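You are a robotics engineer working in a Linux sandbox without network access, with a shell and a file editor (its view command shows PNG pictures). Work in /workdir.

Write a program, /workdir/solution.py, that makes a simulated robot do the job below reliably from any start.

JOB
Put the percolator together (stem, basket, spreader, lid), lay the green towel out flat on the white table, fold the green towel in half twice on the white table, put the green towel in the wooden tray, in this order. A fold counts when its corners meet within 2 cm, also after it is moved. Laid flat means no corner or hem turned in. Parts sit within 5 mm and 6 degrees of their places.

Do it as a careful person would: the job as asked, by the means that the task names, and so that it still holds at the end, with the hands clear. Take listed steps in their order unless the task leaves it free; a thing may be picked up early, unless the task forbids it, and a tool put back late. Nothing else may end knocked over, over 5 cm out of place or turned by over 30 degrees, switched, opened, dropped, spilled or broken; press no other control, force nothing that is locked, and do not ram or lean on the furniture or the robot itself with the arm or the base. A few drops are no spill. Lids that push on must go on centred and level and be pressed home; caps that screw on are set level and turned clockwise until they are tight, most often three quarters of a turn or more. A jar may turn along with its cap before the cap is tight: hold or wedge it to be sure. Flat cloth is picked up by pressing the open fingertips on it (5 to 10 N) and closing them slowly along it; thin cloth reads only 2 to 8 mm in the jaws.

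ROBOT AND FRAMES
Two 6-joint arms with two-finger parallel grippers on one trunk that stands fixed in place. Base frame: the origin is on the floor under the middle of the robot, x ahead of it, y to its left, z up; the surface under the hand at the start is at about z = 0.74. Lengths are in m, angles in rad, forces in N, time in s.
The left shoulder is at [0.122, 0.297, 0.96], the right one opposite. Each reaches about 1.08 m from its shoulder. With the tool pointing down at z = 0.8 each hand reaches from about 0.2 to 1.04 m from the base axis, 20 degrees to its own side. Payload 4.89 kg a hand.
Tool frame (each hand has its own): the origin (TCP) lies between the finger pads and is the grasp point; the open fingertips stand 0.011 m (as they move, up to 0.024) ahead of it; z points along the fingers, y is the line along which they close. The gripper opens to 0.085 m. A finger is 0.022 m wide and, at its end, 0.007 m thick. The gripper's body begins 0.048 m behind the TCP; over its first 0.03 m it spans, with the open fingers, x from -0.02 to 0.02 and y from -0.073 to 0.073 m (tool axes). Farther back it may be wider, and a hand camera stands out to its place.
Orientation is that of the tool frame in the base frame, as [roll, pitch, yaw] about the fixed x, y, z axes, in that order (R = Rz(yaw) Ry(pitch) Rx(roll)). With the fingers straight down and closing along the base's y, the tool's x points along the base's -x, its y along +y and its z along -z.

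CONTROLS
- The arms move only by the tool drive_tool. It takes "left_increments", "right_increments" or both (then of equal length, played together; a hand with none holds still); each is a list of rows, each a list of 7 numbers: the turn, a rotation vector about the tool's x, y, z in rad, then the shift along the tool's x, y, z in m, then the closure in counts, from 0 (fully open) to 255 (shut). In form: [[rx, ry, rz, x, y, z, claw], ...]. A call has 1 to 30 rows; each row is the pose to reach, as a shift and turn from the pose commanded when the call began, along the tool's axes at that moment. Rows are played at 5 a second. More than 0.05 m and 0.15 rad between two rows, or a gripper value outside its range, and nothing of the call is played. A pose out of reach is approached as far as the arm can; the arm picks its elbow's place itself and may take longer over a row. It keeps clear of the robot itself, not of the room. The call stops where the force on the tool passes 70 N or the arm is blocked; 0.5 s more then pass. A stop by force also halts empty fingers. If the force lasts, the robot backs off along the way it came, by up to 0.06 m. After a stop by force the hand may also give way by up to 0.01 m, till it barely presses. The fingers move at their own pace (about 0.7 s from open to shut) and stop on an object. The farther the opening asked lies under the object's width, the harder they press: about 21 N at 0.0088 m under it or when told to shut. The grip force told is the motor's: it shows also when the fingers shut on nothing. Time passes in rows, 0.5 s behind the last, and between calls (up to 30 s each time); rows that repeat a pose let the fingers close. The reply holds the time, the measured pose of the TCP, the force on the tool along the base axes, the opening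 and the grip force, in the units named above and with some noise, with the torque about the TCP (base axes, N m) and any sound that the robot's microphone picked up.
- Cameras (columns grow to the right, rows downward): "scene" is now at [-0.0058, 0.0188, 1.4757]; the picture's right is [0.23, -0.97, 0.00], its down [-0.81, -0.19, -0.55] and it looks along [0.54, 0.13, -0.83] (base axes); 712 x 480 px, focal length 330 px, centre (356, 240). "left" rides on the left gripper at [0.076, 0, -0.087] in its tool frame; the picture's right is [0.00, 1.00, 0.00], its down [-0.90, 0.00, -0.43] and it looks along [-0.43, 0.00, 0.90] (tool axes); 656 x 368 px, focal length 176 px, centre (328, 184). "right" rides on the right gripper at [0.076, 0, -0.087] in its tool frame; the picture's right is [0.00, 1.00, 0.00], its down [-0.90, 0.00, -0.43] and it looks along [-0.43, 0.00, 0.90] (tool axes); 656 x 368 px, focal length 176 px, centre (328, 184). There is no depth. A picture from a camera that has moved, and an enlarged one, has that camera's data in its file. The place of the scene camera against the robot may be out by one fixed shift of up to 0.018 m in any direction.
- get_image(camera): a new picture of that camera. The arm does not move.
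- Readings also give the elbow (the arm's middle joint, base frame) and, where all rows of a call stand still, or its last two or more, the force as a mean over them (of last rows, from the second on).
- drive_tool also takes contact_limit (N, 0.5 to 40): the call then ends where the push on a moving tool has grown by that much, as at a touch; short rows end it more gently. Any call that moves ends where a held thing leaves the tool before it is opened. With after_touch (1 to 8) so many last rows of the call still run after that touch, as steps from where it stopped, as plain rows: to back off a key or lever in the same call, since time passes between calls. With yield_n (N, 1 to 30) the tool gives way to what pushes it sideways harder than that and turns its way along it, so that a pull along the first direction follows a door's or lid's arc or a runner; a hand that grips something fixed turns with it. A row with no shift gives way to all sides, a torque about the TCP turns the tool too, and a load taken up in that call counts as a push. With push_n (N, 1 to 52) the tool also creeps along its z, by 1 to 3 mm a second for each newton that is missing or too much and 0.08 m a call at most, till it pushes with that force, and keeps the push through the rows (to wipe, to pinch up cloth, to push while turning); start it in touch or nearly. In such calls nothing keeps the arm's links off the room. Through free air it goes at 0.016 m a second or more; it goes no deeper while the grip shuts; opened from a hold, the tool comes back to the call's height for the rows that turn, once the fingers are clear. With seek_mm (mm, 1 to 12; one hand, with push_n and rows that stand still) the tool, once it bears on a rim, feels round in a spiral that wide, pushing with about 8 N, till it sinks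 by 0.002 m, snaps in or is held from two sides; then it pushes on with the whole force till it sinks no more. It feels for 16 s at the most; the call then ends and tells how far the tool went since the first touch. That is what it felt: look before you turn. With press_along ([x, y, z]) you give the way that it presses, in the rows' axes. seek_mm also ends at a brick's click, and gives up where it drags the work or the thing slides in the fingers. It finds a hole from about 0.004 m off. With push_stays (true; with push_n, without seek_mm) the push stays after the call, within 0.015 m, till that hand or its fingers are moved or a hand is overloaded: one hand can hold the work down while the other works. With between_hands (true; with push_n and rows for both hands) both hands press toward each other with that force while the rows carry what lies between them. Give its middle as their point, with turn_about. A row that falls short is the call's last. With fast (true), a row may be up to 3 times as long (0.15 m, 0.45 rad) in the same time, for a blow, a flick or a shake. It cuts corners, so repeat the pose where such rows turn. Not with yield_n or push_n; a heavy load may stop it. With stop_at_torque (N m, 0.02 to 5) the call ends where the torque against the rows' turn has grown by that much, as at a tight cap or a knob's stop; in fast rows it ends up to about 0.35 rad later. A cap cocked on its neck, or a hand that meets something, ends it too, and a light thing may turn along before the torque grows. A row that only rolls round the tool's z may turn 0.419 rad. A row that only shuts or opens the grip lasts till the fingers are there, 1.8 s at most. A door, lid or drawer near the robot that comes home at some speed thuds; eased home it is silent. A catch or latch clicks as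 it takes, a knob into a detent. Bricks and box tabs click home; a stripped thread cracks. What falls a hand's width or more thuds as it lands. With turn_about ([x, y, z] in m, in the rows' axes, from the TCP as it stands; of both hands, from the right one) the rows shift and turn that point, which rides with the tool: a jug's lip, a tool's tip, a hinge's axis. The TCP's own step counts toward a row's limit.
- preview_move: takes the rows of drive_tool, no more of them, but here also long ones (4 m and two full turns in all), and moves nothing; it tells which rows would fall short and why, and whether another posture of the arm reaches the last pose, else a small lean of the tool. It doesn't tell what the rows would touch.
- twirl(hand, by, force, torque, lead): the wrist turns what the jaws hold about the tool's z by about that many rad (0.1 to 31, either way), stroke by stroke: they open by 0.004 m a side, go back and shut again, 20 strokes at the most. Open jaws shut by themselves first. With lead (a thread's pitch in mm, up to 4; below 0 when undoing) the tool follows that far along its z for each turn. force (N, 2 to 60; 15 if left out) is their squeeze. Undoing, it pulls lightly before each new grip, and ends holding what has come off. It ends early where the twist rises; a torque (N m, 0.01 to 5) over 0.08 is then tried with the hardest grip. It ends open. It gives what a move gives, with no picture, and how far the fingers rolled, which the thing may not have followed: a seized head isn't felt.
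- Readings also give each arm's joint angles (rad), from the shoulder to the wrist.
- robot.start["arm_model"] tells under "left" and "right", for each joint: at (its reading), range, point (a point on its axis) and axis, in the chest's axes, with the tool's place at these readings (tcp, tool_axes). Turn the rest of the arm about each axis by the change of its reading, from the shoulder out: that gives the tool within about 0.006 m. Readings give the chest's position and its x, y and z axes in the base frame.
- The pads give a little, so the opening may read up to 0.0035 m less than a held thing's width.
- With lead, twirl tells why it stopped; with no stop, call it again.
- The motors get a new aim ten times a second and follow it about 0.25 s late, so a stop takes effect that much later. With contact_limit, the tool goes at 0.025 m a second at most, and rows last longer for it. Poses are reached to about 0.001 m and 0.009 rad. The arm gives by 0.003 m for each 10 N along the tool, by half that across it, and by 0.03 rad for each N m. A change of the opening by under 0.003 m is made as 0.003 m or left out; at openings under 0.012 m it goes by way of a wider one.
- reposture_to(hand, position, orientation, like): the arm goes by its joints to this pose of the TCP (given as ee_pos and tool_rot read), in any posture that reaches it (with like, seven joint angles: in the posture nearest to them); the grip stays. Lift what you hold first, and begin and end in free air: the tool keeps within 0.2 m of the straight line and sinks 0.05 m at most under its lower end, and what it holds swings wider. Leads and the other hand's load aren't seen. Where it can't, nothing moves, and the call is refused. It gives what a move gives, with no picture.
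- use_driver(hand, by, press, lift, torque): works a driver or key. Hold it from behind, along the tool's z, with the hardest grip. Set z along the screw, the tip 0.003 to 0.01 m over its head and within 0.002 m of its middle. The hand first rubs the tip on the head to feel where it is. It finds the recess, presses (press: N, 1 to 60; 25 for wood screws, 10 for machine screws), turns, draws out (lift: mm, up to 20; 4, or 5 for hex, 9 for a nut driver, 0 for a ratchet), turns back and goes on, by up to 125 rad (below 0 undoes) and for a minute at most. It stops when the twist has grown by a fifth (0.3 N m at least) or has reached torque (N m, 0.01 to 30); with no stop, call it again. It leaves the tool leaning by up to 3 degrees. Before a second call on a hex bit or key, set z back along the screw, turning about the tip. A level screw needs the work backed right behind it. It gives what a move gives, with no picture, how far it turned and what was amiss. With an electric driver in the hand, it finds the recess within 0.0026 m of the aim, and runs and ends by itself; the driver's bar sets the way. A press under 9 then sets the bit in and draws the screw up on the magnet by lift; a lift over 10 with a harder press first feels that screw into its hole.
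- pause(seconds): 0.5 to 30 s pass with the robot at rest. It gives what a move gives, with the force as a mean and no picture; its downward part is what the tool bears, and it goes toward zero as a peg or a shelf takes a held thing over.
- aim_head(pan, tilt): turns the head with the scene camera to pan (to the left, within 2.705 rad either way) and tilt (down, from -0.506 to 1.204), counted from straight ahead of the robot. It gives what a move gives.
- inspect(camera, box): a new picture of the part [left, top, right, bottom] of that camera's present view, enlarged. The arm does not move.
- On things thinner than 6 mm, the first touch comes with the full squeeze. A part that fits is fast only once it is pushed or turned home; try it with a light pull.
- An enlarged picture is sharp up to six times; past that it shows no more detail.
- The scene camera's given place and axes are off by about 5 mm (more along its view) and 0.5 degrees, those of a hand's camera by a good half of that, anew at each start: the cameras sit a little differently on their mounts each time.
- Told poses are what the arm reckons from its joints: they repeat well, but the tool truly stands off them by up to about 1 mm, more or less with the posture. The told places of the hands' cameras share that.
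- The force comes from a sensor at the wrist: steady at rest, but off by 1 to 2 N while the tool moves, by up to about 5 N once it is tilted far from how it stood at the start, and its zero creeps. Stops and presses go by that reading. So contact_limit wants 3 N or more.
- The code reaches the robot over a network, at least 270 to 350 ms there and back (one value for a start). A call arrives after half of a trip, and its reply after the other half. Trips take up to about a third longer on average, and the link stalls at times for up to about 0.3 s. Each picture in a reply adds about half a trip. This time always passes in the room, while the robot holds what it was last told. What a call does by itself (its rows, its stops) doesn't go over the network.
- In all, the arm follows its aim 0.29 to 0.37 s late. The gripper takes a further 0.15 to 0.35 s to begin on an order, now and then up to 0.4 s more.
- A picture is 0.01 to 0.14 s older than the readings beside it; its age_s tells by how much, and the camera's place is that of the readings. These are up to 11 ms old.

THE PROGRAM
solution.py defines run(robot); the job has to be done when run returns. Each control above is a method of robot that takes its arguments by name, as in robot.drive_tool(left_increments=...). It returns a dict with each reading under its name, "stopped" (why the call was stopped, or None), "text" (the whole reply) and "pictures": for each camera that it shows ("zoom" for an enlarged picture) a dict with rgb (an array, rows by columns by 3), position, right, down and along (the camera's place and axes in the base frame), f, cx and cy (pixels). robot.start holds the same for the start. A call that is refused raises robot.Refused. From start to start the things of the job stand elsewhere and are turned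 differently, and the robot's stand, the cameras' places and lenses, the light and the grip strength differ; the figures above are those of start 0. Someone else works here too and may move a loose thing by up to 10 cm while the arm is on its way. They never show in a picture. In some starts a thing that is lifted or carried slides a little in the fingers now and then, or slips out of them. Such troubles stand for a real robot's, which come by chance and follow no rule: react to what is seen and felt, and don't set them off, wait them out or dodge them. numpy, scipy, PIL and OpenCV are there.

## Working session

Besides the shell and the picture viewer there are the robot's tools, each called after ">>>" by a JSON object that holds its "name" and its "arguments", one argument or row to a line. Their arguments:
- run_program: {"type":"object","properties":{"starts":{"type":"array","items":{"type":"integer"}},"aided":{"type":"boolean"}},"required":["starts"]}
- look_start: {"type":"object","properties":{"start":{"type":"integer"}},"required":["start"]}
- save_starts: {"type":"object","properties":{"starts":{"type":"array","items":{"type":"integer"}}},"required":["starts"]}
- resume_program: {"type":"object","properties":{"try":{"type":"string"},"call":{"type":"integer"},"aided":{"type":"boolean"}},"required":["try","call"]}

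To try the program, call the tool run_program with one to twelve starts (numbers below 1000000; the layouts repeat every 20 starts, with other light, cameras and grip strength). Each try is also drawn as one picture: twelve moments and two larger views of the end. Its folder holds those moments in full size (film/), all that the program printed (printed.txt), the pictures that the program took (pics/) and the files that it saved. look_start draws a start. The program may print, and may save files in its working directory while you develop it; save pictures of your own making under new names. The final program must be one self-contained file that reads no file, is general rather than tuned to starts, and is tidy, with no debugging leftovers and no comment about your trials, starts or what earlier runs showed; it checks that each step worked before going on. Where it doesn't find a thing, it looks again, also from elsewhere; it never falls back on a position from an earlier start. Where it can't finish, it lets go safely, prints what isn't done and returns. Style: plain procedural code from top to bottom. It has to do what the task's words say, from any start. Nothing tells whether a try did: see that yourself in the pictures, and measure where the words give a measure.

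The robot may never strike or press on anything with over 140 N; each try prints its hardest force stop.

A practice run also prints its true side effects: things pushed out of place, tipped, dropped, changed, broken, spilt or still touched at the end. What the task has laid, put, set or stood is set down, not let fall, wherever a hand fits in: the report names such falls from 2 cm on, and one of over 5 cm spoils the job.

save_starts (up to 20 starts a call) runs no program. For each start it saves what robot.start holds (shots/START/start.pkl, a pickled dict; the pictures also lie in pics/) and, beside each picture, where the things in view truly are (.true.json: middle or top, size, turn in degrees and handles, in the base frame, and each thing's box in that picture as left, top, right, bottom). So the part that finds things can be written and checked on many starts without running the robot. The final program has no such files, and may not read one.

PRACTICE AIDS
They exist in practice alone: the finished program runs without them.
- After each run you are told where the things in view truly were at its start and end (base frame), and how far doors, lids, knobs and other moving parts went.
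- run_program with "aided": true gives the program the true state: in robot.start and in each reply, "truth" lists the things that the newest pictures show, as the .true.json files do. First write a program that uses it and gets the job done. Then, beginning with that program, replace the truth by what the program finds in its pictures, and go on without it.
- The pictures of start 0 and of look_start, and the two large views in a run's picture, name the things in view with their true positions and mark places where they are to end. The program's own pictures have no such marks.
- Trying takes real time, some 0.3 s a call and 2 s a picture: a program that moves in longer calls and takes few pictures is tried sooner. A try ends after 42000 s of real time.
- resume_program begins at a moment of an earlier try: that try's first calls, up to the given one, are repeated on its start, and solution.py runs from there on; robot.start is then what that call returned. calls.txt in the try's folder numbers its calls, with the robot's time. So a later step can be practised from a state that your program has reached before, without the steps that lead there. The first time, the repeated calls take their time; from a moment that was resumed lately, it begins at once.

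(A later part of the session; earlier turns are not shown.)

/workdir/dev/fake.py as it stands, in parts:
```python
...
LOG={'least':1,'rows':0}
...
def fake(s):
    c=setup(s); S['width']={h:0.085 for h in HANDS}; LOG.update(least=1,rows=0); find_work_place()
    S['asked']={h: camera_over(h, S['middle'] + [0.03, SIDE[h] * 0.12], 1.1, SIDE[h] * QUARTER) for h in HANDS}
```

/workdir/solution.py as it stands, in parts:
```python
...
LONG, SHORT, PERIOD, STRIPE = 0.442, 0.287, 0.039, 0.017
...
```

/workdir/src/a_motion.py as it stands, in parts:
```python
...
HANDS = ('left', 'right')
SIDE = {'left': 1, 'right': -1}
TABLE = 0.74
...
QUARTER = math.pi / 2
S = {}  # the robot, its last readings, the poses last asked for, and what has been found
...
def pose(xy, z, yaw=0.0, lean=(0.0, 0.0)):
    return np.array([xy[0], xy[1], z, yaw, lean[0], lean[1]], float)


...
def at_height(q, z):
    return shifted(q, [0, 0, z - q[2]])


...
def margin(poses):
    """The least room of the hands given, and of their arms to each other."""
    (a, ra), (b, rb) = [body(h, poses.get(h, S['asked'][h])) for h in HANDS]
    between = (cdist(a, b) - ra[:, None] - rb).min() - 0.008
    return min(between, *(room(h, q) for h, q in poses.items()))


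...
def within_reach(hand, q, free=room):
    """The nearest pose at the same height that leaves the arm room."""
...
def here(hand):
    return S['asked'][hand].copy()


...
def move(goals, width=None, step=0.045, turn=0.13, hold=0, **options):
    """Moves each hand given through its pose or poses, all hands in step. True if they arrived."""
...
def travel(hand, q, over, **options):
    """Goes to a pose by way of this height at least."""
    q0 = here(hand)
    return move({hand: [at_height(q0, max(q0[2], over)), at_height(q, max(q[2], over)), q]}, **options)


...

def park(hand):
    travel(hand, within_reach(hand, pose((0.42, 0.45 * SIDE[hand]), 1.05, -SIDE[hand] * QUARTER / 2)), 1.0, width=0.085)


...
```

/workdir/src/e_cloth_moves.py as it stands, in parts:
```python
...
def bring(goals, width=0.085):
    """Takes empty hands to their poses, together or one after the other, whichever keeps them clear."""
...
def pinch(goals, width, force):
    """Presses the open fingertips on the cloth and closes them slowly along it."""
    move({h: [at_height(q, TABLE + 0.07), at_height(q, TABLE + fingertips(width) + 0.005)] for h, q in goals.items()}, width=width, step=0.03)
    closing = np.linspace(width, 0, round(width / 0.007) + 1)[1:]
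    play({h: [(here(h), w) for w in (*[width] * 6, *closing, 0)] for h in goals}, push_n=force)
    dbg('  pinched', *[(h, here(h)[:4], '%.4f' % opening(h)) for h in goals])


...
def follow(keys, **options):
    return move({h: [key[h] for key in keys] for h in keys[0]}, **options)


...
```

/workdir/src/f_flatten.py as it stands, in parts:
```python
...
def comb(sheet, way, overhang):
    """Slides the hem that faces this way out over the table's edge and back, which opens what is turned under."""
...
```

```bash
cd /workdir && cat src/e_cloth_moves.py
```

```text
# ---------------------------------------------------------------- handling cloth
# A hold tells how the cloth is carried: 'way' is the bearing along which it would be laid down, with the cloth
# trailing behind; 'hands' gives each hand's distance to the left of that line, and its yaw counted from it.

SHUT = fingertips(0)


def reaching(hand, xy, height, yaw, most=1.3):
    """The pose with the shut fingertips this high over a point, leaning no more than the arm needs."""
    outward, best = unit(xy - np.array([0.06, 0.42 * SIDE[hand]])), (-9, None)
    for lean in np.arange(0, most + 0.01, 0.13):
        q = pose(xy, TABLE + height, yaw, lean * outward * (1 if apart(xy, [0.06, 0.42 * SIDE[hand]]) > 0.45 else -1))
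        q = shifted(q, -SHUT * axes(q)[:, 2])
        best = max(best, (room(hand, q), q), key=lambda b: b[0])
        if best[0] >= 0.025:
            break
    return best[1]


def tip(hand):
    return here(hand)[:3] + SHUT * axes(here(hand))[:, 2]


def holding(hold, middle, height, way, most=1.3):
    return {h: reaching(h, middle + beside * perp(heading(way)), height, way + yaw, most) for h, (beside, yaw) in hold['hands'].items()}


def present_hold(hands, way):
    middle = np.mean([tip(h)[:2] for h in hands], 0)
    return {'way': way, 'middle': middle, 'hands': {h: ((tip(h)[:2] - middle) @ perp(heading(way)), here(h)[3] - way) for h in hands}}


def lay_profile(length, last):
    """Distances still to go and heights, for laying down cloth that hangs this long: it brushes the table, and is then paid out."""
    rest = (length - 0.047 - last) / 0.88
    steps = [(rest + 0.14, length + 0.02), (rest + 0.12, length), (rest + 0.06, length - 0.017), (rest, length - 0.047)]
    return steps + [(rest * t, last + 0.88 * rest * t) for t in (0.67, 0.33, 0)]


def plan_lay(holds, length, width, wish, last=0.008):
    """The best of these holds, with the way and the end point for laying cloth on the bare table, and the poses that do it.
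    wish gives a further cost for the laid cloth's middle and way."""
    profile, options = lay_profile(length, last), []
    ends = np.mgrid[0.3:0.95:0.025, -0.5:0.6:0.02].reshape(2, -1).T
    along, across = [t.reshape(-1, 1) for t in np.mgrid[0:1:9j, -0.5:0.5:7j]]
    for way in np.arange(24) * np.pi / 12:
        u = heading(way)
        sheet = across * width * perp(u)
        clear = clear_of_things(ends[:, None] + sheet + (0.035 - along * (length + 0.035)) * u).min(1)
        swept = ends[:, None] + sheet - along * profile[0][0] * u
        off = np.minimum(np.linalg.norm(swept - S['pot'][:2], axis=2) - 0.1, inset(S['table'], swept) - 0.01).min(1)
        cost = 30 * np.maximum(0, 0.025 - clear) + 30 * np.maximum(0, -off) + 2 * np.maximum(0, -clear_of_things(swept).min(1)) + wish(ends - length / 2 * u, way)
        for hold in holds:
            turn = wrap(way - hold['way'])
            options += [(cost[k] + 0.03 * abs(turn), hold, hold['way'] + turn, ends[k]) for k in np.argsort(cost)[:60:4]]
    best = (np.inf,)
    for cost, hold, way, end in sorted(options, key=lambda o: o[0]):
        if cost >= best[0]:
            break
        start, keys = end - profile[0][0] * heading(way), []
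        steps = [(end - s * heading(way), height, way, 1.3 if s else 0.27) for s, height in profile]
        steps[:0] = [(hold['middle'] + t * (start - hold['middle']), profile[0][1], hold['way'] + t * (way - hold['way']), 1.3) for t in (0.2, 0.4, 0.6, 0.8)]
        for step in steps[::-1]:
            keys.insert(0, holding(hold, *step))
            cost += 30 * max(0, 0.02 - margin(keys[0])) + (0.02 if keys[1:] else 0.5) * max(np.hypot(*q[4:]) for q in keys[0].values())
            if cost >= best[0]:
                break
        else:
            best = (cost, keys, end, way)
    return best


def bring(goals, width=0.085):
    """Takes empty hands to their poses, together or one after the other, whichever keeps them clear."""
    def worst(legs):
        now, least = dict(S['asked']), 1.0
        for leg in legs:
            least = min(least, *(margin({**now, **{h: now[h] + t * (q - now[h]) for h, q in leg.items()}}) for t in (0.25, 0.5, 0.75)))
            now.update(leg)
        return least
    low = {h: at_height(here(h), TABLE + 0.12) for h in goals if here(h)[2] < TABLE + 0.12}
    if low:
        move(low)
    high, rest = [{h: at_height(q, max(q[2], 1.0)) for h, q in poses.items()} for poses in (goals, {h: here(h) for h in goals})]
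    routes = [[goals], [rest, high, goals]] + [[rest] + [{h: high[h]} for h in order if h in goals] + [goals] for order in (HANDS, HANDS[::-1])]
    for leg in max(routes, key=lambda legs: min(worst(legs), 0.02)):
        if not move(leg, width=width):
            return False
    return True


def pinch(goals, width, force):
    """Presses the open fingertips on the cloth and closes them slowly along it."""
    move({h: [at_height(q, TABLE + 0.07), at_height(q, TABLE + fingertips(width) + 0.005)] for h, q in goals.items()}, width=width, step=0.03)
    closing = np.linspace(width, 0, round(width / 0.007) + 1)[1:]
    play({h: [(here(h), w) for w in (*[width] * 6, *closing, 0)] for h in goals}, push_n=force)
    dbg('  pinched', *[(h, here(h)[:4], '%.4f' % opening(h)) for h in goals])


def has_cloth(*hands):
    return all(opening(h) > 0.0012 for h in hands)


def open_out(ways, width):
    """Lets go just over the table, each hand giving way so that its pleat opens toward that side."""
    play({h: [(pose(tip(h)[:2] + 0.3 * w * way, TABLE + 0.002 + fingertips(w), here(h)[3]) if np.hypot(*here(h)[4:]) < 0.02 else
               shifted(here(h), [*(0.3 * w * way), TABLE + 0.004 + fingertips(w) - SHUT - tip(h)[2]]), w) for w in np.linspace(0, width, 6)] for h, way in ways.items()})
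    move({h: shifted(here(h), 0.08 * UP) for h in ways})


def follow(keys, **options):
    return move({h: [key[h] for key in keys] for h in keys[0]}, **options)


def lay(holds, length, width, wish, last=0.008):
    """Lifts the held cloth till it hangs, carries it to a free place and lays it down. Gives the way it was laid, or None."""
    cost, keys, end, way = plan_lay(holds, length, width, wish, last)
    dbg('  lay', cost, 'end', end, 'way', way, 'margin', min(margin(key) for key in keys))
    if follow(keys[:5], step=0.035, turn=0.1, hold=4) and has_cloth(*keys[0]):
        dbg_scene('hanging')
        if follow(keys[5:], step=0.025, turn=0.1, hold=1) and has_cloth(*keys[0]):
            dbg_scene('laid')
            return way
    return None


def put_down():
    """Lowers whatever the hands hold onto the table and lets go."""
    hands = [h for h in HANDS if S['width'][h] < 0.005]
    if hands:
        move({h: reaching(h, tip(h)[:2], 0.025 + 0.03 * (clear_of_things(tip(h)[:2]) < 0.03), here(h)[3]) for h in hands}, step=0.03)
        move({h: here(h) for h in hands}, width=0.05, hold=2)
        move({h: shifted(here(h), 0.1 * UP) for h in hands})


def stretch(hold):
    """Draws the two hands apart till the cloth between them is taut. Gives the hold as it then is."""
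    def spread(span):
        return dict(hold, hands={h: (math.copysign(span / 2, beside), yaw) for h, (beside, yaw) in hold['hands'].items()})
    span = apart(tip('left')[:2], tip('right')[:2])
    spots = [(S['middle'] + [dx, 0], hold['way'] + turn) for turn in np.radians(np.arange(-90, 91, 15)) for dx in (0, -0.05, 0.05)]

    def cost(middle, way):
        steps = [(span, hold['middle'] + t * (middle - hold['middle']), hold['way'] + t * (way - hold['way'])) for t in (0.5, 1)] + [(0.53, middle, way)]
        return abs(way - hold['way']) + apart(middle, S['middle']) + 100 * sum(max(0, 0.025 - margin(holding(spread(d), m, 0.2, w, 0.4))) for d, m, w in steps)
    middle, way = min(spots, key=lambda spot: cost(*spot))
    keys = [holding(hold, hold['middle'] + t * (middle - hold['middle']), height, hold['way'] + t * (way - hold['way']), 0.4) for t, height in ((0, 0.1), (0.5, 0.2), (1, 0.2))]
    follow(keys, step=0.03, turn=0.1, hold=2)
    dbg_scene('slack')
    taut = not move(holding(spread(0.55), middle, 0.2, way, 0.4), step=0.005, contact_limit=3)
    span = apart(tip('left')[:2], tip('right')[:2])
    dbg('  taut', taut, span, S['last']['left_force'], S['last']['right_force'], '%.4f %.4f' % (opening('left'), opening('right')))
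    dbg_scene('taut')
    return dict(spread(span - 0.012), middle=middle, way=way), span


def carried(point, stop):
    """Where a point, given in a rectangle's own axes, lies with the rectangle at [x, y, turn]."""
    return stop[:2] + np.asarray(point) @ np.array([heading(stop[2]), perp(heading(stop[2]))])


def between(stops):
    """A way through these stops, [x, y, turn] each, in short steps."""
    steps = [np.linspace(a, b, math.ceil(max(apart(a[:2], b[:2]) / 0.06, abs(a[2] - b[2]) / 0.16, 0.1)) + 1)[1:] for a, b in zip(stops, stops[1:])]
    return np.concatenate([stops[:1], *steps])


def slide(box, stops, keep_in=0.04):
    """Slides flat cloth through these stops under the fingertips of both hands. True if it got there."""
    path, options = between(np.array([[*box['at'], box['turn']], *stops])), []
    for middle in np.mgrid[-0.12:0.13:0.03, -0.09:0.1:0.03].reshape(2, -1).T:
        for half in (r * heading(a) for r in (0.08, 0.1, 0.13, 0.16) for a in np.arange(16) * np.pi / 8):
            if np.all(np.abs(middle) + np.abs(half) < box['size'] / 2 - keep_in):
                options += [(np.linalg.norm(middle) - np.linalg.norm(half) + 0.01 * abs(yaw), middle, half, yaw) for yaw in (0, -QUARTER)]
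    best, level = (np.inf,), (path[:, 2].min() + path[:, 2].max()) / 2
    for cost, middle, half, yaw in sorted(options, key=lambda o: o[0]):
        keys = [{h: pose(carried(middle + SIDE[h] * half, stop), TABLE + SHUT + 0.001, stop[2] - level + SIDE[h] * yaw) for h in HANDS} for stop in path]
        for key in keys[-1:] + keys[::3] + keys[1::3] + keys[2::3]:
            cost += 30 * max(0, 0.015 - margin(key), *(0.03 - inset(S['table'], q[:2]) for q in key.values())) if cost < best[0] else 0
        best = min(best, (cost, keys), key=lambda b: b[0])
    cost, keys = best
    dbg('  slide', cost, path[0], *stops, 'hands', *[keys[0][h][:4] for h in HANDS])
    if min(margin(key) for key in keys) < 0 or not bring({h: at_height(q, TABLE + 0.08) for h, q in keys[0].items()}, 0.0):
        return False
    move({h: shifted(q, 0.005 * UP) for h, q in keys[0].items()}, step=0.02)
    arrived = move({h: here(h) for h in HANDS}, hold=4, push_n=4)
    arrived = arrived and follow([{h: at_height(q, here(h)[2]) for h, q in key.items()} for key in keys[1:]], step=0.015, turn=0.08, hold=1, push_n=4)
    move({h: shifted(here(h), 0.06 * UP) for h in HANDS})
    return arrived


def shift(box, at, turn, keep_in=0.04):
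    """Slides flat cloth to a place and turn, turning it where it has room. Gives its rectangle, or None."""
    rim = np.concatenate([rectangle(box['size'])[0][::12, :2], box['size'] / 2 * [[1, 1], [1, -1], [-1, 1], [-1, -1]]])

    def cost(spot):
        swept = np.array([carried(rim, stop) for stop in between(np.array([[*box['at'], box['turn']], [*spot, box['turn']], [*spot, turn], [*at, turn]]))])
        return apart(spot, box['at']) + apart(spot, at) + 30 * np.maximum(0, 0.012 - clear_of_things(swept)).max(1).sum()
    spot = min((S['middle'] * [0, 1] + d for d in np.mgrid[0.5:0.79:0.02, -0.06:0.061:0.01].reshape(2, -1).T), key=cost)
    turns = np.linspace(box['turn'], turn, 2 + (abs(turn - box['turn']) > 1.9))
    for step in turns[1:]:
        if not slide(box, [[*spot, box['turn']], [*spot, step]] + [[*at, turn]] * int(step == turns[-1]), keep_in):
            return None
        box = dict(box, at=spot, turn=step)
    return dict(box, at=np.array(at))
```

```bash
cd /workdir && cat src/f_flatten.py src/z_run.py
```

```text
# ---------------------------------------------------------------- laying the towel flat

INSET_ALONG, INSET_ACROSS = 0.032, 0.011  # where a corner is pinched: along one hem, and in from it


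def find_work_place():
    """Notes the middle of the bare lane between the board and the tray."""
    edges = [S[k]['at'][1] - side * np.abs(heading(S[k]['turn'])[::-1]) @ S[k]['size'] / 2 for k, side in (('board', 1), ('tray', -1))]
    S['middle'] = np.array([max(0.55, S['table']['at'][0] - 0.15), np.mean(edges)])


def look_at_towel():
    """The dye map from both hands' cameras, side by side over the work place."""
    for z, radius in ((1.1, 0.22), (1.2, 0.5)):
        spots = {h: S['middle'] + [0.03, SIDE[h] * 0.12] for h in HANDS}
        bring({h: camera_over(h, spots[h], z, SIDE[h] * QUARTER) for h in HANDS})
        cloth = dye_map([picture(h, np.append(spots[h] + [0, SIDE[h] * 0.04], TABLE), radius) for h in HANDS])
        if len(cloth['points']) > 1500:
            return cloth
    raise Unfinished('the towel was not found on the table')


def still_there(hand, cloth, xy):
    """Whether the cloth under the hand still lies as it did in the map."""
    now = dye_map([picture(hand, np.append(xy, TABLE), 0.1)])
    patch = xy + np.mgrid[-0.06:0.06:41j, -0.06:0.06:41j].T
    seen = (dye_at(now, patch, 'known') > 0.99) & (dye_at(cloth, patch, 'known') > 0.99)
    new = dye_at(now, patch)[seen]
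    alike = max((new * old).sum() / (0.5 * (new * new + old * old).sum() + 1e-6) for old in (dye_at(cloth, patch + d)[seen] for d in 0.003 * np.mgrid[-1:2, -1:2].reshape(2, -1).T))
    dbg('  still there', alike, seen.mean())
    return alike > 0.75


def corner_pinches(hand, corner, held):
    """The poses for pinching a corner so that it can hang by this hem: the jaws close along the other one."""
    along, across = corner['hems'][1 - held], corner['hems'][held]
    xy = corner['at'] + INSET_ALONG * along + INSET_ACROSS * across
    yaws = wrap(bearing(along) + QUARTER * np.array([-1, 1]))
    return [reaching(hand, xy, 0.005, yaw, 0.14) for yaw in yaws]


def fit_for(poses):
    """How well these pinching poses can be reached: zero at best."""
    clear = min(clear_of_things(q[:2]) for q in poses.values())
    return 20 * min(0, margin(poses) - 0.015) + 10 * np.clip(clear - 0.035, -0.03, 0) - 0.02 * sum(abs(q[3] - SIDE[h] * 0.5) for h, q in poses.items())


def take_corners(poses, cloth=None):
    """Pinches at these poses; with a map, only if the cloth still lies so. True if the hands then hold cloth."""
    for width, force in ((0.045, 7), (0.06, 10)):
        if not bring({h: at_height(q, TABLE + 0.11) for h, q in poses.items()}):
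            return False
        if cloth and not all(still_there(h, cloth, q[:2]) for h, q in poses.items()):
            return False
        pinch(poses, width, force)
        move({h: shifted(here(h), 0.012 * UP) for h in poses})
        poses, cloth = {h: q for h, q in poses.items() if not has_cloth(h)}, None
        if not poses:
            return True
        move({h: here(h) for h in poses}, width=width, hold=1)
    return False


def other(hand):
    return HANDS[hand == 'left']


def trail_out(hand, way):
    """Lets the towel hang from one hand, and draws it out on the table for the other one."""
    base = np.array([0.06, -0.42 * SIDE[hand]])

    def wish(middles, way):
        far = [np.linalg.norm(middles + s * heading(way) - base, axis=1) for s in (-0.25, 0.0)]
        return 10 * np.maximum(0, np.maximum(*far) - 0.82) + 10 * np.maximum(0, 0.36 - far[0]) + 0.3 * (1 - SIDE[hand] * math.sin(way))
    return lay([present_hold([hand], way)], 0.5, 0.2, wish, 0.015)


def in_the_middle(middles, way):
    return 0.5 * np.linalg.norm(middles - S['middle'], axis=1) + 0.1 * abs(math.sin(way)) + 0.1 * math.cos(way) + 0.1


def hang_out(outward):
    """With a corner in each hand, draws the towel taut and lays it down. outward gives each hand's yaw counted
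    from its corner's point. Gives the way that it was laid, or None."""
    line = unit(tip('left')[:2] - tip('right')[:2])
    hold = present_hold(HANDS, bearing(line) - QUARTER)
    hold['hands'] = {h: (beside, yaw + np.clip(wrap(bearing(SIDE[h] * line) + outward[h] - here(h)[3]), -0.8, 0.8)) for h, (beside, yaw) in hold['hands'].items()}
    hold, span = stretch(hold)
    if not has_cloth(*HANDS):
        return None
    back = dict(hold, way=hold['way'] + np.pi, hands={h: (-beside, yaw - np.pi) for h, (beside, yaw) in hold['hands'].items()})
    return lay([hold, back], (LONG if span < 0.32 else SHORT) - 0.045, span + 0.03, in_the_middle)


def open_by_corners(cloth, corners):
    """Takes the towel hand over hand. Drawn out by any point, it trails a corner; laid down by these two, it trails that corner's neighbours.
    Gives the way that it was last laid, or None."""
    corners = corners[:3] + [far_tip(cloth, S['middle'] + 0.5 * heading(a)) for a in np.arange(4) * QUARTER]
    tries = [(h, c, q) for h in HANDS for c in corners for held in (0, 1) for q in corner_pinches(h, c, held)]
    hand, corner, q = max(tries, key=lambda t: t[1]['score'] + fit_for({t[0]: t[2]}) + 0.05 * SIDE[t[0]] * (t[2][1] - S['middle'][1]))
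    park(other(hand))
    outward = {hand: q[3] - bearing(-sum(corner['hems']))}
    way = trail_out(hand, bearing(-sum(corner['hems']))) if take_corners({hand: q}) else None
    for last in (False, True):
        if way is None:
            return None
        held, hand = tip(hand)[:2], other(hand)
        spot = (held + tip(hand)[:2]) / 2 - 0.16 * heading(way) if last else held - 0.36 * heading(way)
        if last:
            open_out({hand: heading(way)}, 0.045)
        bring({hand: camera_over(hand, spot, 1.1, SIDE[hand] * QUARTER, room_beside)})
        cloth = dye_map([picture(hand, np.append(spot, TABLE), 0.24)])
        if len(cloth['points']) < 500:
            return None
        end = far_tip(cloth, spot + 2 * heading(way) if last else held)
        corners = [c for c in find_corners(cloth) if apart(c['at'], end['at']) < 0.025 or last and (held - c['at']) @ heading(way) > 0.1 and apart(c['at'], held) > 0.19]
        dbg_corners(cloth, corners + [end])
        tries = [(c, q) for c in corners + [end] for q in corner_pinches(hand, c, int(np.argmax(c['hems'] @ (held - c['at']))))]
        corner, q = max(tries, key=lambda t: t[0]['score'] + fit_for({hand: t[1]}))
        outward[hand] = q[3] - bearing(-sum(corner['hems']))
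        way = hang_out(outward) if take_corners({hand: q}) else None
    if way is not None:
        open_out({h: heading(way) for h in HANDS}, 0.045)
    return way


def spread_out(cloth):
    """Lays the towel down anew, by the corners of a hem if one lies open. Gives the way that it was laid, or None."""
    corners, tries = find_corners(cloth), []
    dbg_corners(cloth, corners)
    for a, b, size in open_hems(corners):
        for ends in (HANDS, HANDS[::-1]):
            tries += [(min(a['score'], b['score']) + fit_for(dict(zip(ends, (qa, qb)))), dict(zip(ends, (qa, qb))), size, bearing(b['at'] - a['at']) - QUARTER)
                      for qa in corner_pinches(ends[0], a, 0) for qb in corner_pinches(ends[1], b, 1)]
    worth, poses, size, way = max(tries, key=lambda t: t[0], default=(0, 0, 0, 0))
    dbg('  by hem', worth, size, way)
    if worth < 0.5 or cloth['spread'] < 0.58:
        return open_by_corners(cloth, corners)
    if not take_corners(poses, cloth):
        return None
    hold = present_hold(HANDS, way)
    hold['hands'] = {h: (math.copysign(size / 2 - INSET_ACROSS - 0.006, beside), np.pi * (yaw // np.pi) + QUARTER) for h, (beside, yaw) in hold['hands'].items()}
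    way = lay([hold], LONG + SHORT - size - 0.048, size, in_the_middle)
    if way is not None:
        open_out({h: heading(way) for h in HANDS}, 0.045)
    return way


def comb(sheet, way, overhang):
    """Slides the hem that faces this way out over the table's edge and back, which opens what is turned under."""
    side = round((way - sheet['turn']) / QUARTER)
    turn = sheet['turn'] + wrap(S['table']['turn'] + np.pi - sheet['turn'] - side * QUARTER)
    edge = S['middle'] - [inset(dict(S['table'], size=[TABLE_SIZE[0], 9]), S['middle']), 0]
    out = edge + [sheet['size'][side % 2] / 2 - overhang, 0]
    if abs(turn - sheet['turn']) > 0.3:
        sheet = shift(sheet, S['middle'], turn, 0.05)
    if sheet:
        slide(sheet, [[*S['middle'], turn], [*out, turn], [*S['middle'], turn]], 0.045)


def smooth(sheet):
    """Strokes each corner outward, so that a tip that is turned over or stands up is laid down."""
    corners = sheet['rim'][:, 0]
    for i, corner in enumerate(corners):
        out = unit(unit(corner - corners[i - 1]) + unit(corner - corners[i - 3]))
        yaws = wrap(bearing(out) + QUARTER * np.array([-1, 1]))
        hand, yaw = max(((h, yaw) for h in HANDS for yaw in yaws), key=lambda t: min(room(t[0], pose(corner, TABLE + SHUT, t[1])), 0.05) + 0.02 * SIDE[t[0]] * out[1] - 0.002 * abs(t[1]))
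        stroke = [(-0.045, 0.02), (-0.04, 0.003), (0.02, 0.003), (0.02, 0.05)]
        if sheet['flaws'][i, 0] > 1:
            stroke[:0] = [(-0.055, 0.02), (-0.05, 0.003), (-0.02, 0.003), (-0.005, 0.008), (0.015, 0.008), (0.015, 0.03)]
        keys = [reaching(hand, corner + s * out, height, yaw, 0.14) for s, height in stroke]
        if min(room_beside(hand, q) for q in keys) < 0.03:
            park(other(hand))
        if min(room_beside(hand, q) for q in keys) > 0 and clear_of_things(corner + 0.02 * out) > 0.02 and bring({hand: at_height(keys[0], TABLE + 0.08)}, 0.0):
            move({hand: keys}, step=0.012)
            dbg_scene('smoothed')


def lay_flat():
    """Works on the towel till it lies flat with nothing turned in. Gives its map and its rectangle."""
    laid, smoothed = None, False
    for attempt in range(9):
        cloth = look_at_towel()
        dbg('LOOK', attempt, '#%d' % S['n'], 'spread', cloth['spread'])
        sheet = fit_sheet(cloth)
        if cloth['spread'] < (0.88 if laid is None else 0.7):
            laid, smoothed = spread_out(cloth), False
            put_down()
        elif laid is not None:
            comb(sheet, laid, 0.06 if cloth['spread'] > 0.9 else 0.13)
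            laid = None
        elif not smoothed:
            smooth(sheet)
            smoothed = True
        elif sheet['flaws'].max() > 1:
            flaws = sheet['flaws'] * (sheet['flaws'] > 1)
            ways = sheet['turn'] + QUARTER * np.arange(-1, 3)
            comb(sheet, ways[np.argmax(flaws.sum(1) + np.roll(flaws[:, 0], -1) - 0.3 * np.cos(ways))], 0.06)
            smoothed = False
        else:
            return cloth, sheet
    raise Unfinished('the towel does not lie flat')
def run(robot):
    begin(robot)
    survey()
    park('right')
    assemble()
```

```bash
cd /workdir && cat dev/debug.py dev/build.py dev/fake.py dev/env.py dev/r1.py dev/r2.py; cat dev/tlog.sh
```

```text
import pickle, time, traceback
np.set_printoptions(precision=4, suppress=True, linewidth=200, legacy='1.25')
_T0 = time.time()
NAMES = {'pot': 'percolator pot', 'stem': 'pump stem', 'basket': 'coffee basket', 'spreader': 'spreader disc', 'lid': 'percolator lid'}
def _fmt(a):
    if isinstance(a, (float, np.floating)): return '%.3f' % a
    if isinstance(a, (tuple, list)): return '(' + ' '.join(_fmt(x) for x in a) + ')'
    return str(a)
def dbg(*a):
    with open('log.txt', 'a') as f:
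        f.write('%3d %4.0f ' % (S.get('calls', 0), S['last'].get('clock', 0)) + ' '.join(_fmt(x) for x in a) + '\n')
def truth():
    return S.get('truth', {})
def dbg_picture(pic):
    S['n'] = S.get('n', 0) + 1
    pickle.dump({'pic': pic, 'truth': truth(), 'asked': dict(S['asked']), 'call': S.get('calls', 0), 'S': {k: S[k] for k in ('table', 'board', 'tray', 'mount', 'pot') if k in S}}, open('shot%03d.pkl' % S['n'], 'wb'))
def dbg_part(tag, name, place, share):
    t = truth().get(NAMES[name])
    e = ''
    if t:
        e = 'err %s tilt %.1f/%d' % (np.round(1000 * (point_on(place, PARTS[name]['top'] / 2) - t['centre'] + ([0.0105, 0, 0] if name == 'pot' else 0)), 1), math.degrees(math.atan(np.hypot(*place[3:5]))), t['tilt'])
    dbg(tag, name, '#%d' % S['n'], place[:5], share, e)
def dbg_furniture():
    S.setdefault('furn', {}).update({k: v for k, v in truth().items() if k in FURN.values()})
    dbg('furniture', *[(k, S[k]['score'], S[k]['at'], S[k]['turn'], 'err', np.round(1000 * (S[k]['at'] - S['furn'][n].get('top', S['furn'][n].get('centre'))[:2])) if n in S['furn'] else '?') for k, n in FURN.items()])
def dbg_scene(tag):
    if not S.get('peek', True): return
    r = S['robot'].inspect(camera='scene', box=[200, 40, 620, 323])
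    S['k'] = S.get('k', 0) + 1
    cv2.imwrite('peek%02d_%s.png' % (S['k'], tag), r['pictures']['zoom']['rgb'][..., ::-1])
    dbg_towel('    peek%02d %s' % (S['k'], tag))
def dbg_towel(tag):
    t = truth().get('green towel')
    if t:
        C = np.array(t['own_corners'])
        dbg(tag, str(np.round(C * 1000).astype(int).tolist()).replace(' ', ''), 'open', t['lies_open'], 'top', t['top_z'], 'd01,02,03,12,13,23', [int(1000 * apart(C[i], C[j])) for i in range(4) for j in range(i + 1, 4)])
def dbg_corners(cloth, corners):
    t = truth().get('green towel')
    C = np.array(t['own_corners'])[:, :2] if t else np.zeros((1, 2))
    dbg('  corners #%d' % S['n'], *['%.2f k%d c%d:%d' % (c['score'], c.get('kind', 9), np.linalg.norm(C - c['at'], axis=1).argmin(), 1000 * np.linalg.norm(C - c['at'], axis=1).min()) for c in corners[:6]])
    dbg_towel('    truth')
def dbg_sheet(rim, tips, hems, short):
    t = truth().get('green towel')
    C = np.array(t['own_corners']) if t else np.zeros((4, 3))
    d = np.linalg.norm(rim[:, :1] - C[None, :, :2], axis=2)
    dbg('  sheet', ' '.join('c%d:%2d z%2d b%.2f h%.2f s%2d |' % (d[i].argmin(), 1000 * d[i].min(), 1000 * C[d[i].argmin(), 2] - 740, tips[i, 0], hems[i].max(), 1000 * short[i]) for i in range(4)), t and t['lies_open'], t and t['top_z'])
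FURN = {'table': 'white table', 'board': 'draining board', 'tray': 'linen tray'}
class _Spy:
    def __init__(self, robot):
        self._r = robot; self.start = robot.start; self.Refused = robot.Refused
    def __getattr__(self, k):
        f = getattr(self._r, k)
        def g(**kw):
            r = f(**kw)
            S['calls'] = S.get('calls', 0) + 1
            t = r.get('truth')
            if t and r.get('pictures'):
                S['truth'] = {o['name']: o for o in (t['things'] if isinstance(t, dict) else t)}
            return r
        return g
def _safe(f):
    def g(*a, **k):
        try: return f(*a, **k)
        except Exception: dbg('DBG FAILED', traceback.format_exc()[-200:])
    return g
for _k in [k for k in globals() if k.startswith('dbg_')]: globals()[_k] = _safe(globals()[_k])
_run = run
def run(robot):
    try:
        _run(_Spy(robot))
    except Exception:
        dbg(traceback.format_exc())
        print(traceback.format_exc()[-400:])
    dbg('real time %.0f' % (time.time() - _T0))
def restore(robot):
    S.update(robot=robot, lens={}, mount={h: np.zeros(6) for h in HANDS})
    S['last'] = robot.pause(seconds=0.5)
    S['asked'] = {h: measured(h) for h in HANDS}
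    S['width'] = {h: opening(h) if opening(h) > 0.012 else 0.0 for h in HANDS}
    for h in HANDS:
        pic, q = robot.get_image(camera=h)['pictures'][h], measured(h)
        R = axes(q)
        S['lens'][h] = dict(pic, position=R.T @ (pic['position'] - q[:3]), **{k: R.T @ pic[k] for k in ('right', 'down', 'along')})
    S.update(S0); S['assembled'] = True
    find_work_place()
def true_corners():
    return np.array(truth()['green towel']['own_corners'])
def snap(hand, at, radius, tag):
    p = picture(hand, np.asarray(at, float), radius)
    S['k'] = S.get('k', 0) + 1
    cv2.imwrite('peek%02d_%s.png' % (S['k'], tag), p['rgb'][..., ::-1])
    dbg_towel('    peek%02d %s' % (S['k'], tag))
"""build.py dev|final [run file] [shot file for S0]"""
import sys, glob, re, pickle
import numpy as np
files = sorted(glob.glob('/workdir/src/[a-y]_*.py')) + [sys.argv[2] if len(sys.argv) > 2 else '/workdir/src/z_run.py']
s = ''.join(open(f).read() for f in files)
if sys.argv[1] == 'dev':
    s += open('/workdir/dev/debug.py').read()
    if len(sys.argv) > 3:
        np.set_printoptions(legacy='1.25')
        s += '\nfrom numpy import array\nS0 = ' + repr(pickle.load(open(sys.argv[3], 'rb'))['S']) + '\n'
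else:
    s = ''.join(l for l in s.splitlines(True) if not re.match(r'\s*dbg(_\w+)?\(', l))
compile(s, 'solution.py', 'exec')
open('/workdir/solution.py', 'w').write(s)
print(len(s.splitlines()), 'lines')
"""a robot that just goes where it is told, for planning tests"""
exec(open('/workdir/dev/test_plan.py').read().split("if __name__")[0])
LOG={'least':1,'rows':0}
def play(paths, **o):
    n=max(len(p) for p in paths.values()); LOG['rows']+=n
    for i in range(n):
        for h,p in paths.items(): S['asked'][h]=p[min(i,len(p)-1)][0].copy(); S['width'][h]=p[min(i,len(p)-1)][1]
        m=margin(dict(S['asked']))
        if m<LOG['least']: LOG['least']=m; LOG['at']=({h:S['asked'][h].round(2) for h in HANDS},[f.name for f in traceback.extract_stack()[-5:-2]])
    return True
def dbg_scene(t): pass
def fake(s):
    c=setup(s); S['width']={h:0.085 for h in HANDS}; LOG.update(least=1,rows=0); find_work_place()
    S['asked']={h: camera_over(h, S['middle'] + [0.03, SIDE[h] * 0.12], 1.1, SIDE[h] * QUARTER) for h in HANDS}
import sys, glob; sys.path.insert(0, '/workdir/dev')
for _f in sorted(glob.glob('/workdir/src/[a-y]_*.py')): exec(compile(open(_f).read(), _f, 'exec'))
def run(r): pass
exec(open('/workdir/dev/debug.py').read())
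def dbg(*a): print(*[_fmt(x) for x in a])
from util import save
def shot(f, use=True):
    d = pickle.load(open(f, 'rb')); p = d['pic']
    for k in ('position', 'right', 'down', 'along'): p[k] = np.array(p[k])
    if use: S.update(d.get('S', {})); S['truth'] = d.get('truth', {})
    return p
def overlay(pic, shape, place, size=300):
    uv=project(pic, place[:3]+shape[0]@axes_at(place).T); c=(uv.min(0)+uv.max(0))/2; R=(uv.max(0)-uv.min(0)).max()*0.65; s=size/(2*R)
    M=np.array([[s,0,size/2-s*(c[0]-0.5)],[0,s,size/2-s*(c[1]-0.5)]])
    im=cv2.warpAffine(pic['rgb'],M,(size,size),flags=cv2.INTER_CUBIC)
    for q in (uv-c)*s+size/2: cv2.circle(im,(int(round(q[0]*8)),int(round(q[1]*8))),6,(255,0,0),-1,cv2.LINE_AA,3)
    return im


def run(robot):
    begin(robot)
    survey()
    park('right')
    S['over'] = OVER_POT
    views = [((0.04, 0.0), 0.95, -QUARTER), ((-0.07, 0.0), 0.96, 0), ((0.0, -0.11), 1.06, 0), ((0.0, -0.07), 0.96, QUARTER), ((0.08, 0.0), 1.02, 2 * QUARTER), ((0.0, 0.09), 1.0, 2 * QUARTER)]
    overview(['pot'])
    S['pot'] = calibrate('left', shape_of('pot'), S['pot'], 0.075, views) * [1, 1, 1, 0, 0, 0]
    find_furniture()
    S['assembled'] = True
    find_work_place()
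    dbg('middle', S['middle'])
    lay_flat()
    dbg_towel('FLAT')


def slide(paths, yaws, force=4, step=0.012):
    """paths: hand -> list of (xy, dyaw)"""
    bring({h: pose(p[0][0], TABLE + 0.07, yaws[h]) for h, p in paths.items()}, width=0.0)
    move({h: at_height(here(h), TABLE + SHUT + 0.004) for h in paths}, step=0.02)
    move({h: here(h) for h in paths}, hold=4, push_n=force)
    ok = move({h: [pose(xy, here(h)[2], yaws[h] + d) for xy, d in p[1:]] for h, p in paths.items()}, step=step, turn=0.08, hold=1, push_n=force)
    dbg('slid', ok, *[(S['last'][h + '_force'], here(h)) for h in paths])
    move({h: shifted(here(h), 0.06 * UP) for h in paths})
    dbg_scene('slid')


def see(h, c, yaw, tag):
    bring({h: pose(c + 0.03 * heading(yaw), 0.85, yaw)})
    snap(h, [*c, TABLE], 0.06, tag)


def run(robot):
    restore(robot)
    dbg_scene('start')
    edge = S['table']['at'][0] - 0.41
    d = np.array([edge - 0.04 - 0.383, 0])
    P = {'left': np.array([0.47, 0.17]), 'right': np.array([0.47, -0.1])}
    yaws = {h: 0.0 for h in HANDS}
    slide({h: [(p, 0), (p + d, 0)] for h, p in P.items()}, yaws)
    see('left', np.array([0.28, 0.2]), 0, 'over')
    snap('left', [0.2, 0.24, TABLE], 0.06, 'over')
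    P = {'left': np.array([0.63, 0.2]) + d, 'right': np.array([0.64, -0.11]) + d}
    slide({h: [(p, 0), (p - d, 0)] for h, p in P.items()}, yaws)
    see('left', true_corners()[3, :2], 0.8, 'see')
    dbg_scene('x')
    C = true_corners()[:, :2]; m = C.mean(0)
    slide({h: [(m + 0.15 * heading(SIDE[h] * QUARTER - a), -a) for a in np.linspace(0, QUARTER, 10)] for h in HANDS}, {h: 0.8 for h in HANDS})
    look_at_towel()
    dbg_towel('end')
#!/bin/bash
# tlog.sh NNN [pattern to drop]
for d in /workdir/runs/$1_start*; do echo "== ${d##*/}"; sed -n '/middle/,$p' $d/log.txt | grep -v "hanging\|slack\|peek.. taut\|force on the tool changed\|${2:-XXXX}" | sed 's/ d01,02,03,12,13,23//' | cut -c1-${3:-170}; done
```

```bash
cd /workdir && cat dev/test_sheet.py dev/plan.py dev/close.py; ls runs | tail -30; df -h . | tail -1; du -sh runs
```

```text
exec(open('/workdir/dev/plan.py').read().split("if __name__")[0])
ims=[]
for a in sys.argv[2:]:
    im,f,pics=topview(files_of(a),float(os.environ.get('CELL',0.0015)))
    cloth=dye_map(pics); print(a,'%.2f'%cloth['spread'],end=' '); sh=fit_sheet(cloth)
    for i in range(4):
        for j in range(20):
            if sh['flaws'][i,j]>1: cv2.circle(im,f(sh['rim'][i,j]),1,(255,255,0),-1)
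    ims.append(im)
cv2.imwrite(sys.argv[1],grid(ims,min(int(os.environ.get('COLS',5)),len(ims)))[...,::-1])
"""plan.py out.png scale  run:shotA+shotB ...   top views from shots"""
exec(open('/workdir/dev/env.py').read())
import sys, os
def topview(files, cell=float(os.environ.get('CELL',0.0011)), size=(0.54,0.54)):
    pics=[shot(f) for f in files]
    t=S['truth'].get('green towel'); C=np.array(t['own_corners'])[:,:2] if t else None
    mid=np.array([0.6,S['table']['at'][1]+0.0]) if C is None else (C.min(0)+C.max(0))/2
    out=0; sl=np.inf
    for p in pics:
        rgb,seen,xy=plan_view(p,mid,size,cell,TABLE+0.002)
        s=np.where(seen,np.linalg.norm(xy-p['position'][:2],axis=2),np.inf)
        out=np.where((s<sl)[...,None],rgb,out); sl=np.minimum(s,sl)
    im=np.ascontiguousarray(np.clip(out,0,255).astype(np.uint8)[::-1,::-1])
    f=lambda q:(int(round((xy[-1,-1,1]-q[1])/cell)),int(round((xy[-1,-1,0]-q[0])/cell)))
    if C is not None:
        for i,c in enumerate(C):
            cv2.circle(im,f(c),3,(255,0,0),1); cv2.putText(im,str(i),tuple(np.add(f(c),(5,-5)).tolist()),0,0.45,(255,0,0),1)
    cv2.putText(im,'/'.join(files[0].split('/')[-2:]),(3,12),0,0.4,(0,0,160),1)
    return im,f,pics
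def files_of(a):
    r,s=a.split(':'); d=glob.glob('/workdir/runs/%s*'%r.replace('_','_start'))[0] if '_' not in r else '/workdir/runs/'+r.replace('_','_start')
    return ['%s/shot%03d.pkl'%(d,int(k)) for k in s.split('+')]
def grid(ims,cols):
    while len(ims)%cols: ims.append(0*ims[0])
    return np.vstack([np.hstack(ims[i:i+cols]) for i in range(0,len(ims),cols)])
if __name__=='__main__':
    ims=[topview(files_of(a))[0] for a in sys.argv[2:]]
    cv2.imwrite(sys.argv[1],grid(ims,min(int(os.environ.get('COLS',3)),len(ims)))[...,::-1])
"""close.py out run:shot:corner ...  close top views of a corner"""
exec(open('/workdir/dev/plan.py').read().split("if __name__")[0])
ims=[]
for a in sys.argv[2:]:
    a,k=a.rsplit(':',1); fs=files_of(a); pics=[shot(f) for f in fs]
    C=np.array(S['truth']['green towel']['own_corners']); c=C[int(k)]
    p=min(pics,key=lambda p:apart(p['position'][:2],c[:2]))
    mid=c[:2]+0.015*unit(C[:,:2].mean(0)-c[:2]); cell=0.0004
    rgb,seen,xy=plan_view(p,mid,(0.12,0.12),cell,TABLE+0.002)
    im=np.ascontiguousarray(np.clip(rgb*200/np.percentile(rgb,90),0,255).astype(np.uint8)[::-1,::-1])
    f=lambda q:(int(round((xy[-1,-1,1]-q[1])/cell)),int(round((xy[-1,-1,0]-q[0])/cell)))
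    cv2.circle(im,f(c),3,(255,0,0),1); cv2.putText(im,a+' c%s z%d'%(k,1000*c[2]-740),(3,12),0,0.4,(200,0,0),1); ims.append(im)
cv2.imwrite(sys.argv[1],grid(ims,min(5,len(ims)))[...,::-1])
042_start2
042_start3
042_start4
042_start5
042_start7
042_start8
042_start9
043_start21
043_start22
043_start23
043_start24
043_start27
043_start28
043_start31
043_start32
044_start23
045_start21
045_start22
046_start21
046_start23
046_start24
047_start21
047_start23
047_start24
047_start27
047_start28
047_start31
048_start31
049_start31
050_start31
/dev/vda        252G  2.5G   79G   4% /
1.1G	runs
```

```bash
cd /workdir && cat > tmp/f1.py <<'E'
exec(open('/workdir/dev/fake.py').read())
def dbg(*a): pass
for s in (0,1,3,5,7,11):
    for turn,way in ((0.1,0.1),(1.5,-0.07),(0.7,2.27),(1.5,1.5)):
        fake(s); t=time.time()
        comb({'at':S['middle']+[0.03,0.0],'turn':turn,'size':np.array([LONG,SHORT])},way,0.06)
        print(s,turn,way,'%.3f'%LOG['least'],LOG['rows'],LOG['at'],'%.1f'%(time.time()-t))
E
python3 tmp/f1.py
```

```text
0 0.1 0.1 -0.026 175 ({'left': array([0.73, 0.1 , 1.  , 0.  , 0.  , 0.  ]), 'right': array([0.59, 0.07, 1.  , 0.76, 0.  , 0.  ])}, ['comb', 'slide', 'bring']) 1.4
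0 1.5 -0.07 -0.026 173 ({'left': array([0.73, 0.22, 0.83, 0.26, 0.  , 0.  ]), 'right': array([0.75, 0.1 , 0.83, 0.26, 0.  , 0.  ])}, ['shift', 'slide', 'bring']) 1.3
0 0.7 2.27 0.021 116 ({'left': array([0.54, 0.32, 0.77, 0.  , 0.  , 0.  ]), 'right': array([0.54, 0.  , 0.77, 0.  , 0.  , 0.  ])}, ['comb', 'slide', 'follow']) 0.7
0 1.5 1.5 -0.026 135 ({'left': array([0.73, 0.1 , 1.  , 0.  , 0.  , 0.  ]), 'right': array([0.59, 0.07, 1.  , 0.82, 0.  , 0.  ])}, ['comb', 'slide', 'bring']) 1.1
1 0.1 0.1 -0.097 149 ({'left': array([ 0.73, -0.09,  1.  ,  0.  ,  0.  ,  0.  ]), 'right': array([ 0.67, -0.02,  1.  ,  0.65,  0.  ,  0.  ])}, ['comb', 'slide', 'bring']) 1.0
1 1.5 -0.07 -0.059 168 ({'left': array([ 0.69, -0.03,  1.  , -0.64,  0.  ,  0.  ]), 'right': array([ 0.71, -0.1 ,  1.  ,  0.77,  0.  ,  0.  ])}, ['shift', 'slide', 'bring']) 1.0
1 0.7 2.27 0.053 91 ({'left': array([0.63, 0.11, 0.77, 0.  , 0.  , 0.  ]), 'right': array([ 0.49, -0.18,  0.77,  0.  ,  0.  ,  0.  ])}, ['shift', 'slide', 'follow']) 0.6
1 1.5 1.5 -0.097 107 ({'left': array([ 0.73, -0.09,  1.  ,  0.  ,  0.  ,  0.  ]), 'right': array([ 0.67, -0.02,  1.  ,  0.7 ,  0.  ,  0.  ])}, ['comb', 'slide', 'bring']) 0.7
3 0.1 0.1 -0.065 158 ({'left': array([0.8 , 0.15, 1.  , 0.  , 0.  , 0.  ]), 'right': array([0.68, 0.14, 1.  , 0.63, 0.  , 0.  ])}, ['comb', 'slide', 'bring']) 1.1
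3 1.5 -0.07 -0.026 151 ({'left': array([0.71, 0.25, 0.83, 0.26, 0.  , 0.  ]), 'right': array([0.73, 0.13, 0.83, 0.26, 0.  , 0.  ])}, ['shift', 'slide', 'bring']) 1.1
3 0.7 2.27 0.025 90 ({'left': array([0.62, 0.37, 0.82, 0.  , 0.  , 0.  ]), 'right': array([0.62, 0.05, 0.82, 0.  , 0.  , 0.  ])}, ['comb', 'slide', 'bring']) 0.6
3 1.5 1.5 -0.066 113 ({'left': array([0.8 , 0.15, 1.  , 0.  , 0.  , 0.  ]), 'right': array([0.69, 0.14, 1.  , 0.7 , 0.  , 0.  ])}, ['comb', 'slide', 'bring']) 0.8
5 0.1 0.1 -0.094 149 ({'left': array([0.67, 0.04, 1.  , 0.19, 0.  , 0.  ]), 'right': array([0.74, 0.09, 1.  , 0.76, 0.  , 0.  ])}, ['comb', 'slide', 'bring']) 0.9
5 1.5 -0.07 -0.059 160 ({'left': array([ 0.73,  0.09,  1.  , -0.64,  0.  ,  0.  ]), 'right': array([0.75, 0.02, 1.  , 0.77, 0.  , 0.  ])}, ['shift', 'slide', 'bring']) 1.0
5 0.7 2.27 0.046 83 ({'left': array([0.57, 0.25, 0.82, 0.  , 0.  , 0.  ]), 'right': array([ 0.57, -0.07,  0.82,  0.  ,  0.  ,  0.  ])}, ['comb', 'slide', 'bring']) 0.6
5 1.5 1.5 -0.094 107 ({'left': array([0.67, 0.04, 1.  , 0.21, 0.  , 0.  ]), 'right': array([0.74, 0.09, 1.  , 0.82, 0.  , 0.  ])}, ['comb', 'slide', 'bring']) 0.7
7 0.1 0.1 -0.096 149 ({'left': array([0.73, 0.07, 1.  , 0.  , 0.  , 0.  ]), 'right': array([0.71, 0.13, 1.  , 0.76, 0.  , 0.  ])}, ['comb', 'slide', 'bring']) 1.0
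7 1.5 -0.07 -0.059 168 ({'left': array([ 0.69,  0.13,  1.  , -0.64,  0.  ,  0.  ]), 'right': array([0.71, 0.06, 1.  , 0.77, 0.  , 0.  ])}, ['shift', 'slide', 'bring']) 1.0
7 0.7 2.27 0.046 91 ({'left': array([0.35, 0.29, 0.77, 0.  , 0.  , 0.  ]), 'right': array([ 0.35, -0.03,  0.77,  0.  ,  0.  ,  0.  ])}, ['comb', 'slide', 'follow']) 0.6
7 1.5 1.5 -0.096 107 ({'left': array([0.73, 0.07, 1.  , 0.  , 0.  , 0.  ]), 'right': array([0.71, 0.13, 1.  , 0.82, 0.  , 0.  ])}, ['comb', 'slide', 'bring']) 0.7
11 0.1 0.1 -0.096 157 ({'left': array([0.43, 0.04, 1.  , 0.67, 0.  , 0.  ]), 'right': array([0.43, 0.11, 1.  , 0.  , 0.  , 0.  ])}, ['comb', 'slide', 'bring']) 1.0
11 1.5 -0.07 -0.059 176 ({'left': array([ 0.69,  0.04,  1.  , -0.64,  0.  ,  0.  ]), 'right': array([ 0.71, -0.03,  1.  ,  0.77,  0.  ,  0.  ])}, ['shift', 'slide', 'bring']) 1.1
11 0.7 2.27 0.035 99 ({'left': array([0.49, 0.21, 0.77, 0.  , 0.  , 0.  ]), 'right': array([ 0.49, -0.11,  0.77,  0.  ,  0.  ,  0.  ])}, ['comb', 'slide', 'follow']) 0.7
11 1.5 1.5 -0.096 115 ({'left': array([0.43, 0.04, 1.  , 0.72, 0.  , 0.  ]), 'right': array([0.43, 0.11, 1.  , 0.  , 0.  , 0.  ])}, ['comb', 'slide', 'bring']) 0.7
```

```bash
cd /workdir && python3 - <<'E'
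import re
s=open('src/e_cloth_moves.py').read()
a=s.index('def bring('); b=s.index('def pinch(')
s=s[:a]+'''def bring(goals, width=0.085):
    """Takes empty hands to their poses, together or one after the other, whichever keeps them clear. True if they arrived."""
    def worst(legs):
        now, least = dict(S['asked']), 0.015
        for leg in legs:
            least = min(least, *(margin({**now, **{h: now[h] + t * (q - now[h]) for h, q in leg.items()}}) for t in np.arange(1, 8) / 8))
            now.update(leg)
        return least
    low = {h: at_height(here(h), TABLE + 0.12) for h in goals if here(h)[2] < TABLE + 0.12}
    if low:
        move(low)
    high, rest = [{h: at_height(q, max(q[2], 1.0)) for h, q in poses.items()} for poses in (goals, {h: here(h) for h in goals})]
    aside, routes = {h: parking(h) for h in goals}, [[goals], [rest, high, goals]]
    for steps in ([high, high], [aside, high, high], [aside, aside, high, high]):
        routes += [[rest] + [{h: step[h]} for h, step in zip(2 * order, steps) if h in goals] + [goals] for order in (HANDS, HANDS[::-1])]
    route = next((legs for legs in routes if worst(legs) >= 0.015), None) or max(routes, key=worst)
    now, keys = {h: here(h) for h in goals}, []
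    for leg in route:
        keys.append(now := {**now, **leg})
    return worst(route) > -0.008 and follow(keys, width=width)


'''+s[b:]
open('src/e_cloth_moves.py','w').write(s)
s=open('src/a_motion.py').read()
s=s.replace('''def park(hand):
    travel(hand, within_reach(hand, pose((0.42, 0.45 * SIDE[hand]), 1.05, -SIDE[hand] * QUARTER / 2)), 1.0, width=0.085)
''','''def parking(hand):
    return within_reach(hand, pose((0.42, 0.45 * SIDE[hand]), 1.05, -SIDE[hand] * QUARTER / 2))


def park(hand):
    travel(hand, parking(hand), 1.0, width=0.085)
''')
open('src/a_motion.py','w').write(s)
E
python3 --version; python3 tmp/f1.py | cut -c1-24 | paste - - - -; ls runs/050_start31; tail -3 runs/050_start31/log.txt
```

```text
Python 3.13.15
0 0.1 0.1 -0.003 197 ({'	0 1.5 -0.07 0.017 62 ({'	0 0.7 2.27 0.021 116 ({'	0 1.5 1.5 -0.003 156 ({'
1 0.1 0.1 0.034 167 ({'l	1 1.5 -0.07 0.047 181 ({	1 0.7 2.27 0.053 91 ({'l	1 1.5 1.5 0.034 126 ({'l
3 0.1 0.1 0.016 109 ({'l	3 1.5 -0.07 0.037 56 ({'	3 0.7 2.27 0.025 90 ({'l	3 1.5 1.5 0.033 63 ({'le
5 0.1 0.1 0.022 170 ({'l	5 1.5 -0.07 0.046 172 ({	5 0.7 2.27 0.046 83 ({'l	5 1.5 1.5 0.022 128 ({'l
7 0.1 0.1 0.009 172 ({'l	7 1.5 -0.07 0.046 178 ({	7 0.7 2.27 0.046 91 ({'l	7 1.5 1.5 0.009 130 ({'l
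11 0.1 0.1 0.041 176 ({'	11 1.5 -0.07 0.035 188 (	11 0.7 2.27 0.035 99 ({'	11 1.5 1.5 0.040 134 ({'
calls.txt
film
film.png
log.txt
peek01_start.png
peek02_slid.png
peek03_over.png
peek04_over.png
peek05_slid.png
peek06_see.png
peek07_x.png
peek08_slid.png
pics
printed.txt
shot001.pkl
shot002.pkl
shot003.pkl
shot004.pkl
shot005.pkl
solution.py
 34  301     peek08 slid [[763,-91,743],[310,-113,743],[293,177,741],[743,196,741]] open 0.980 top 0.750 d01,02,03,12,13,23 (453 541 287 290 531 450)
 38  308 end [[763,-91,743],[310,-113,743],[293,177,741],[743,196,741]] open 0.980 top 0.750 d01,02,03,12,13,23 (453 541 287 290 531 450)
 38  308 real time 114
```

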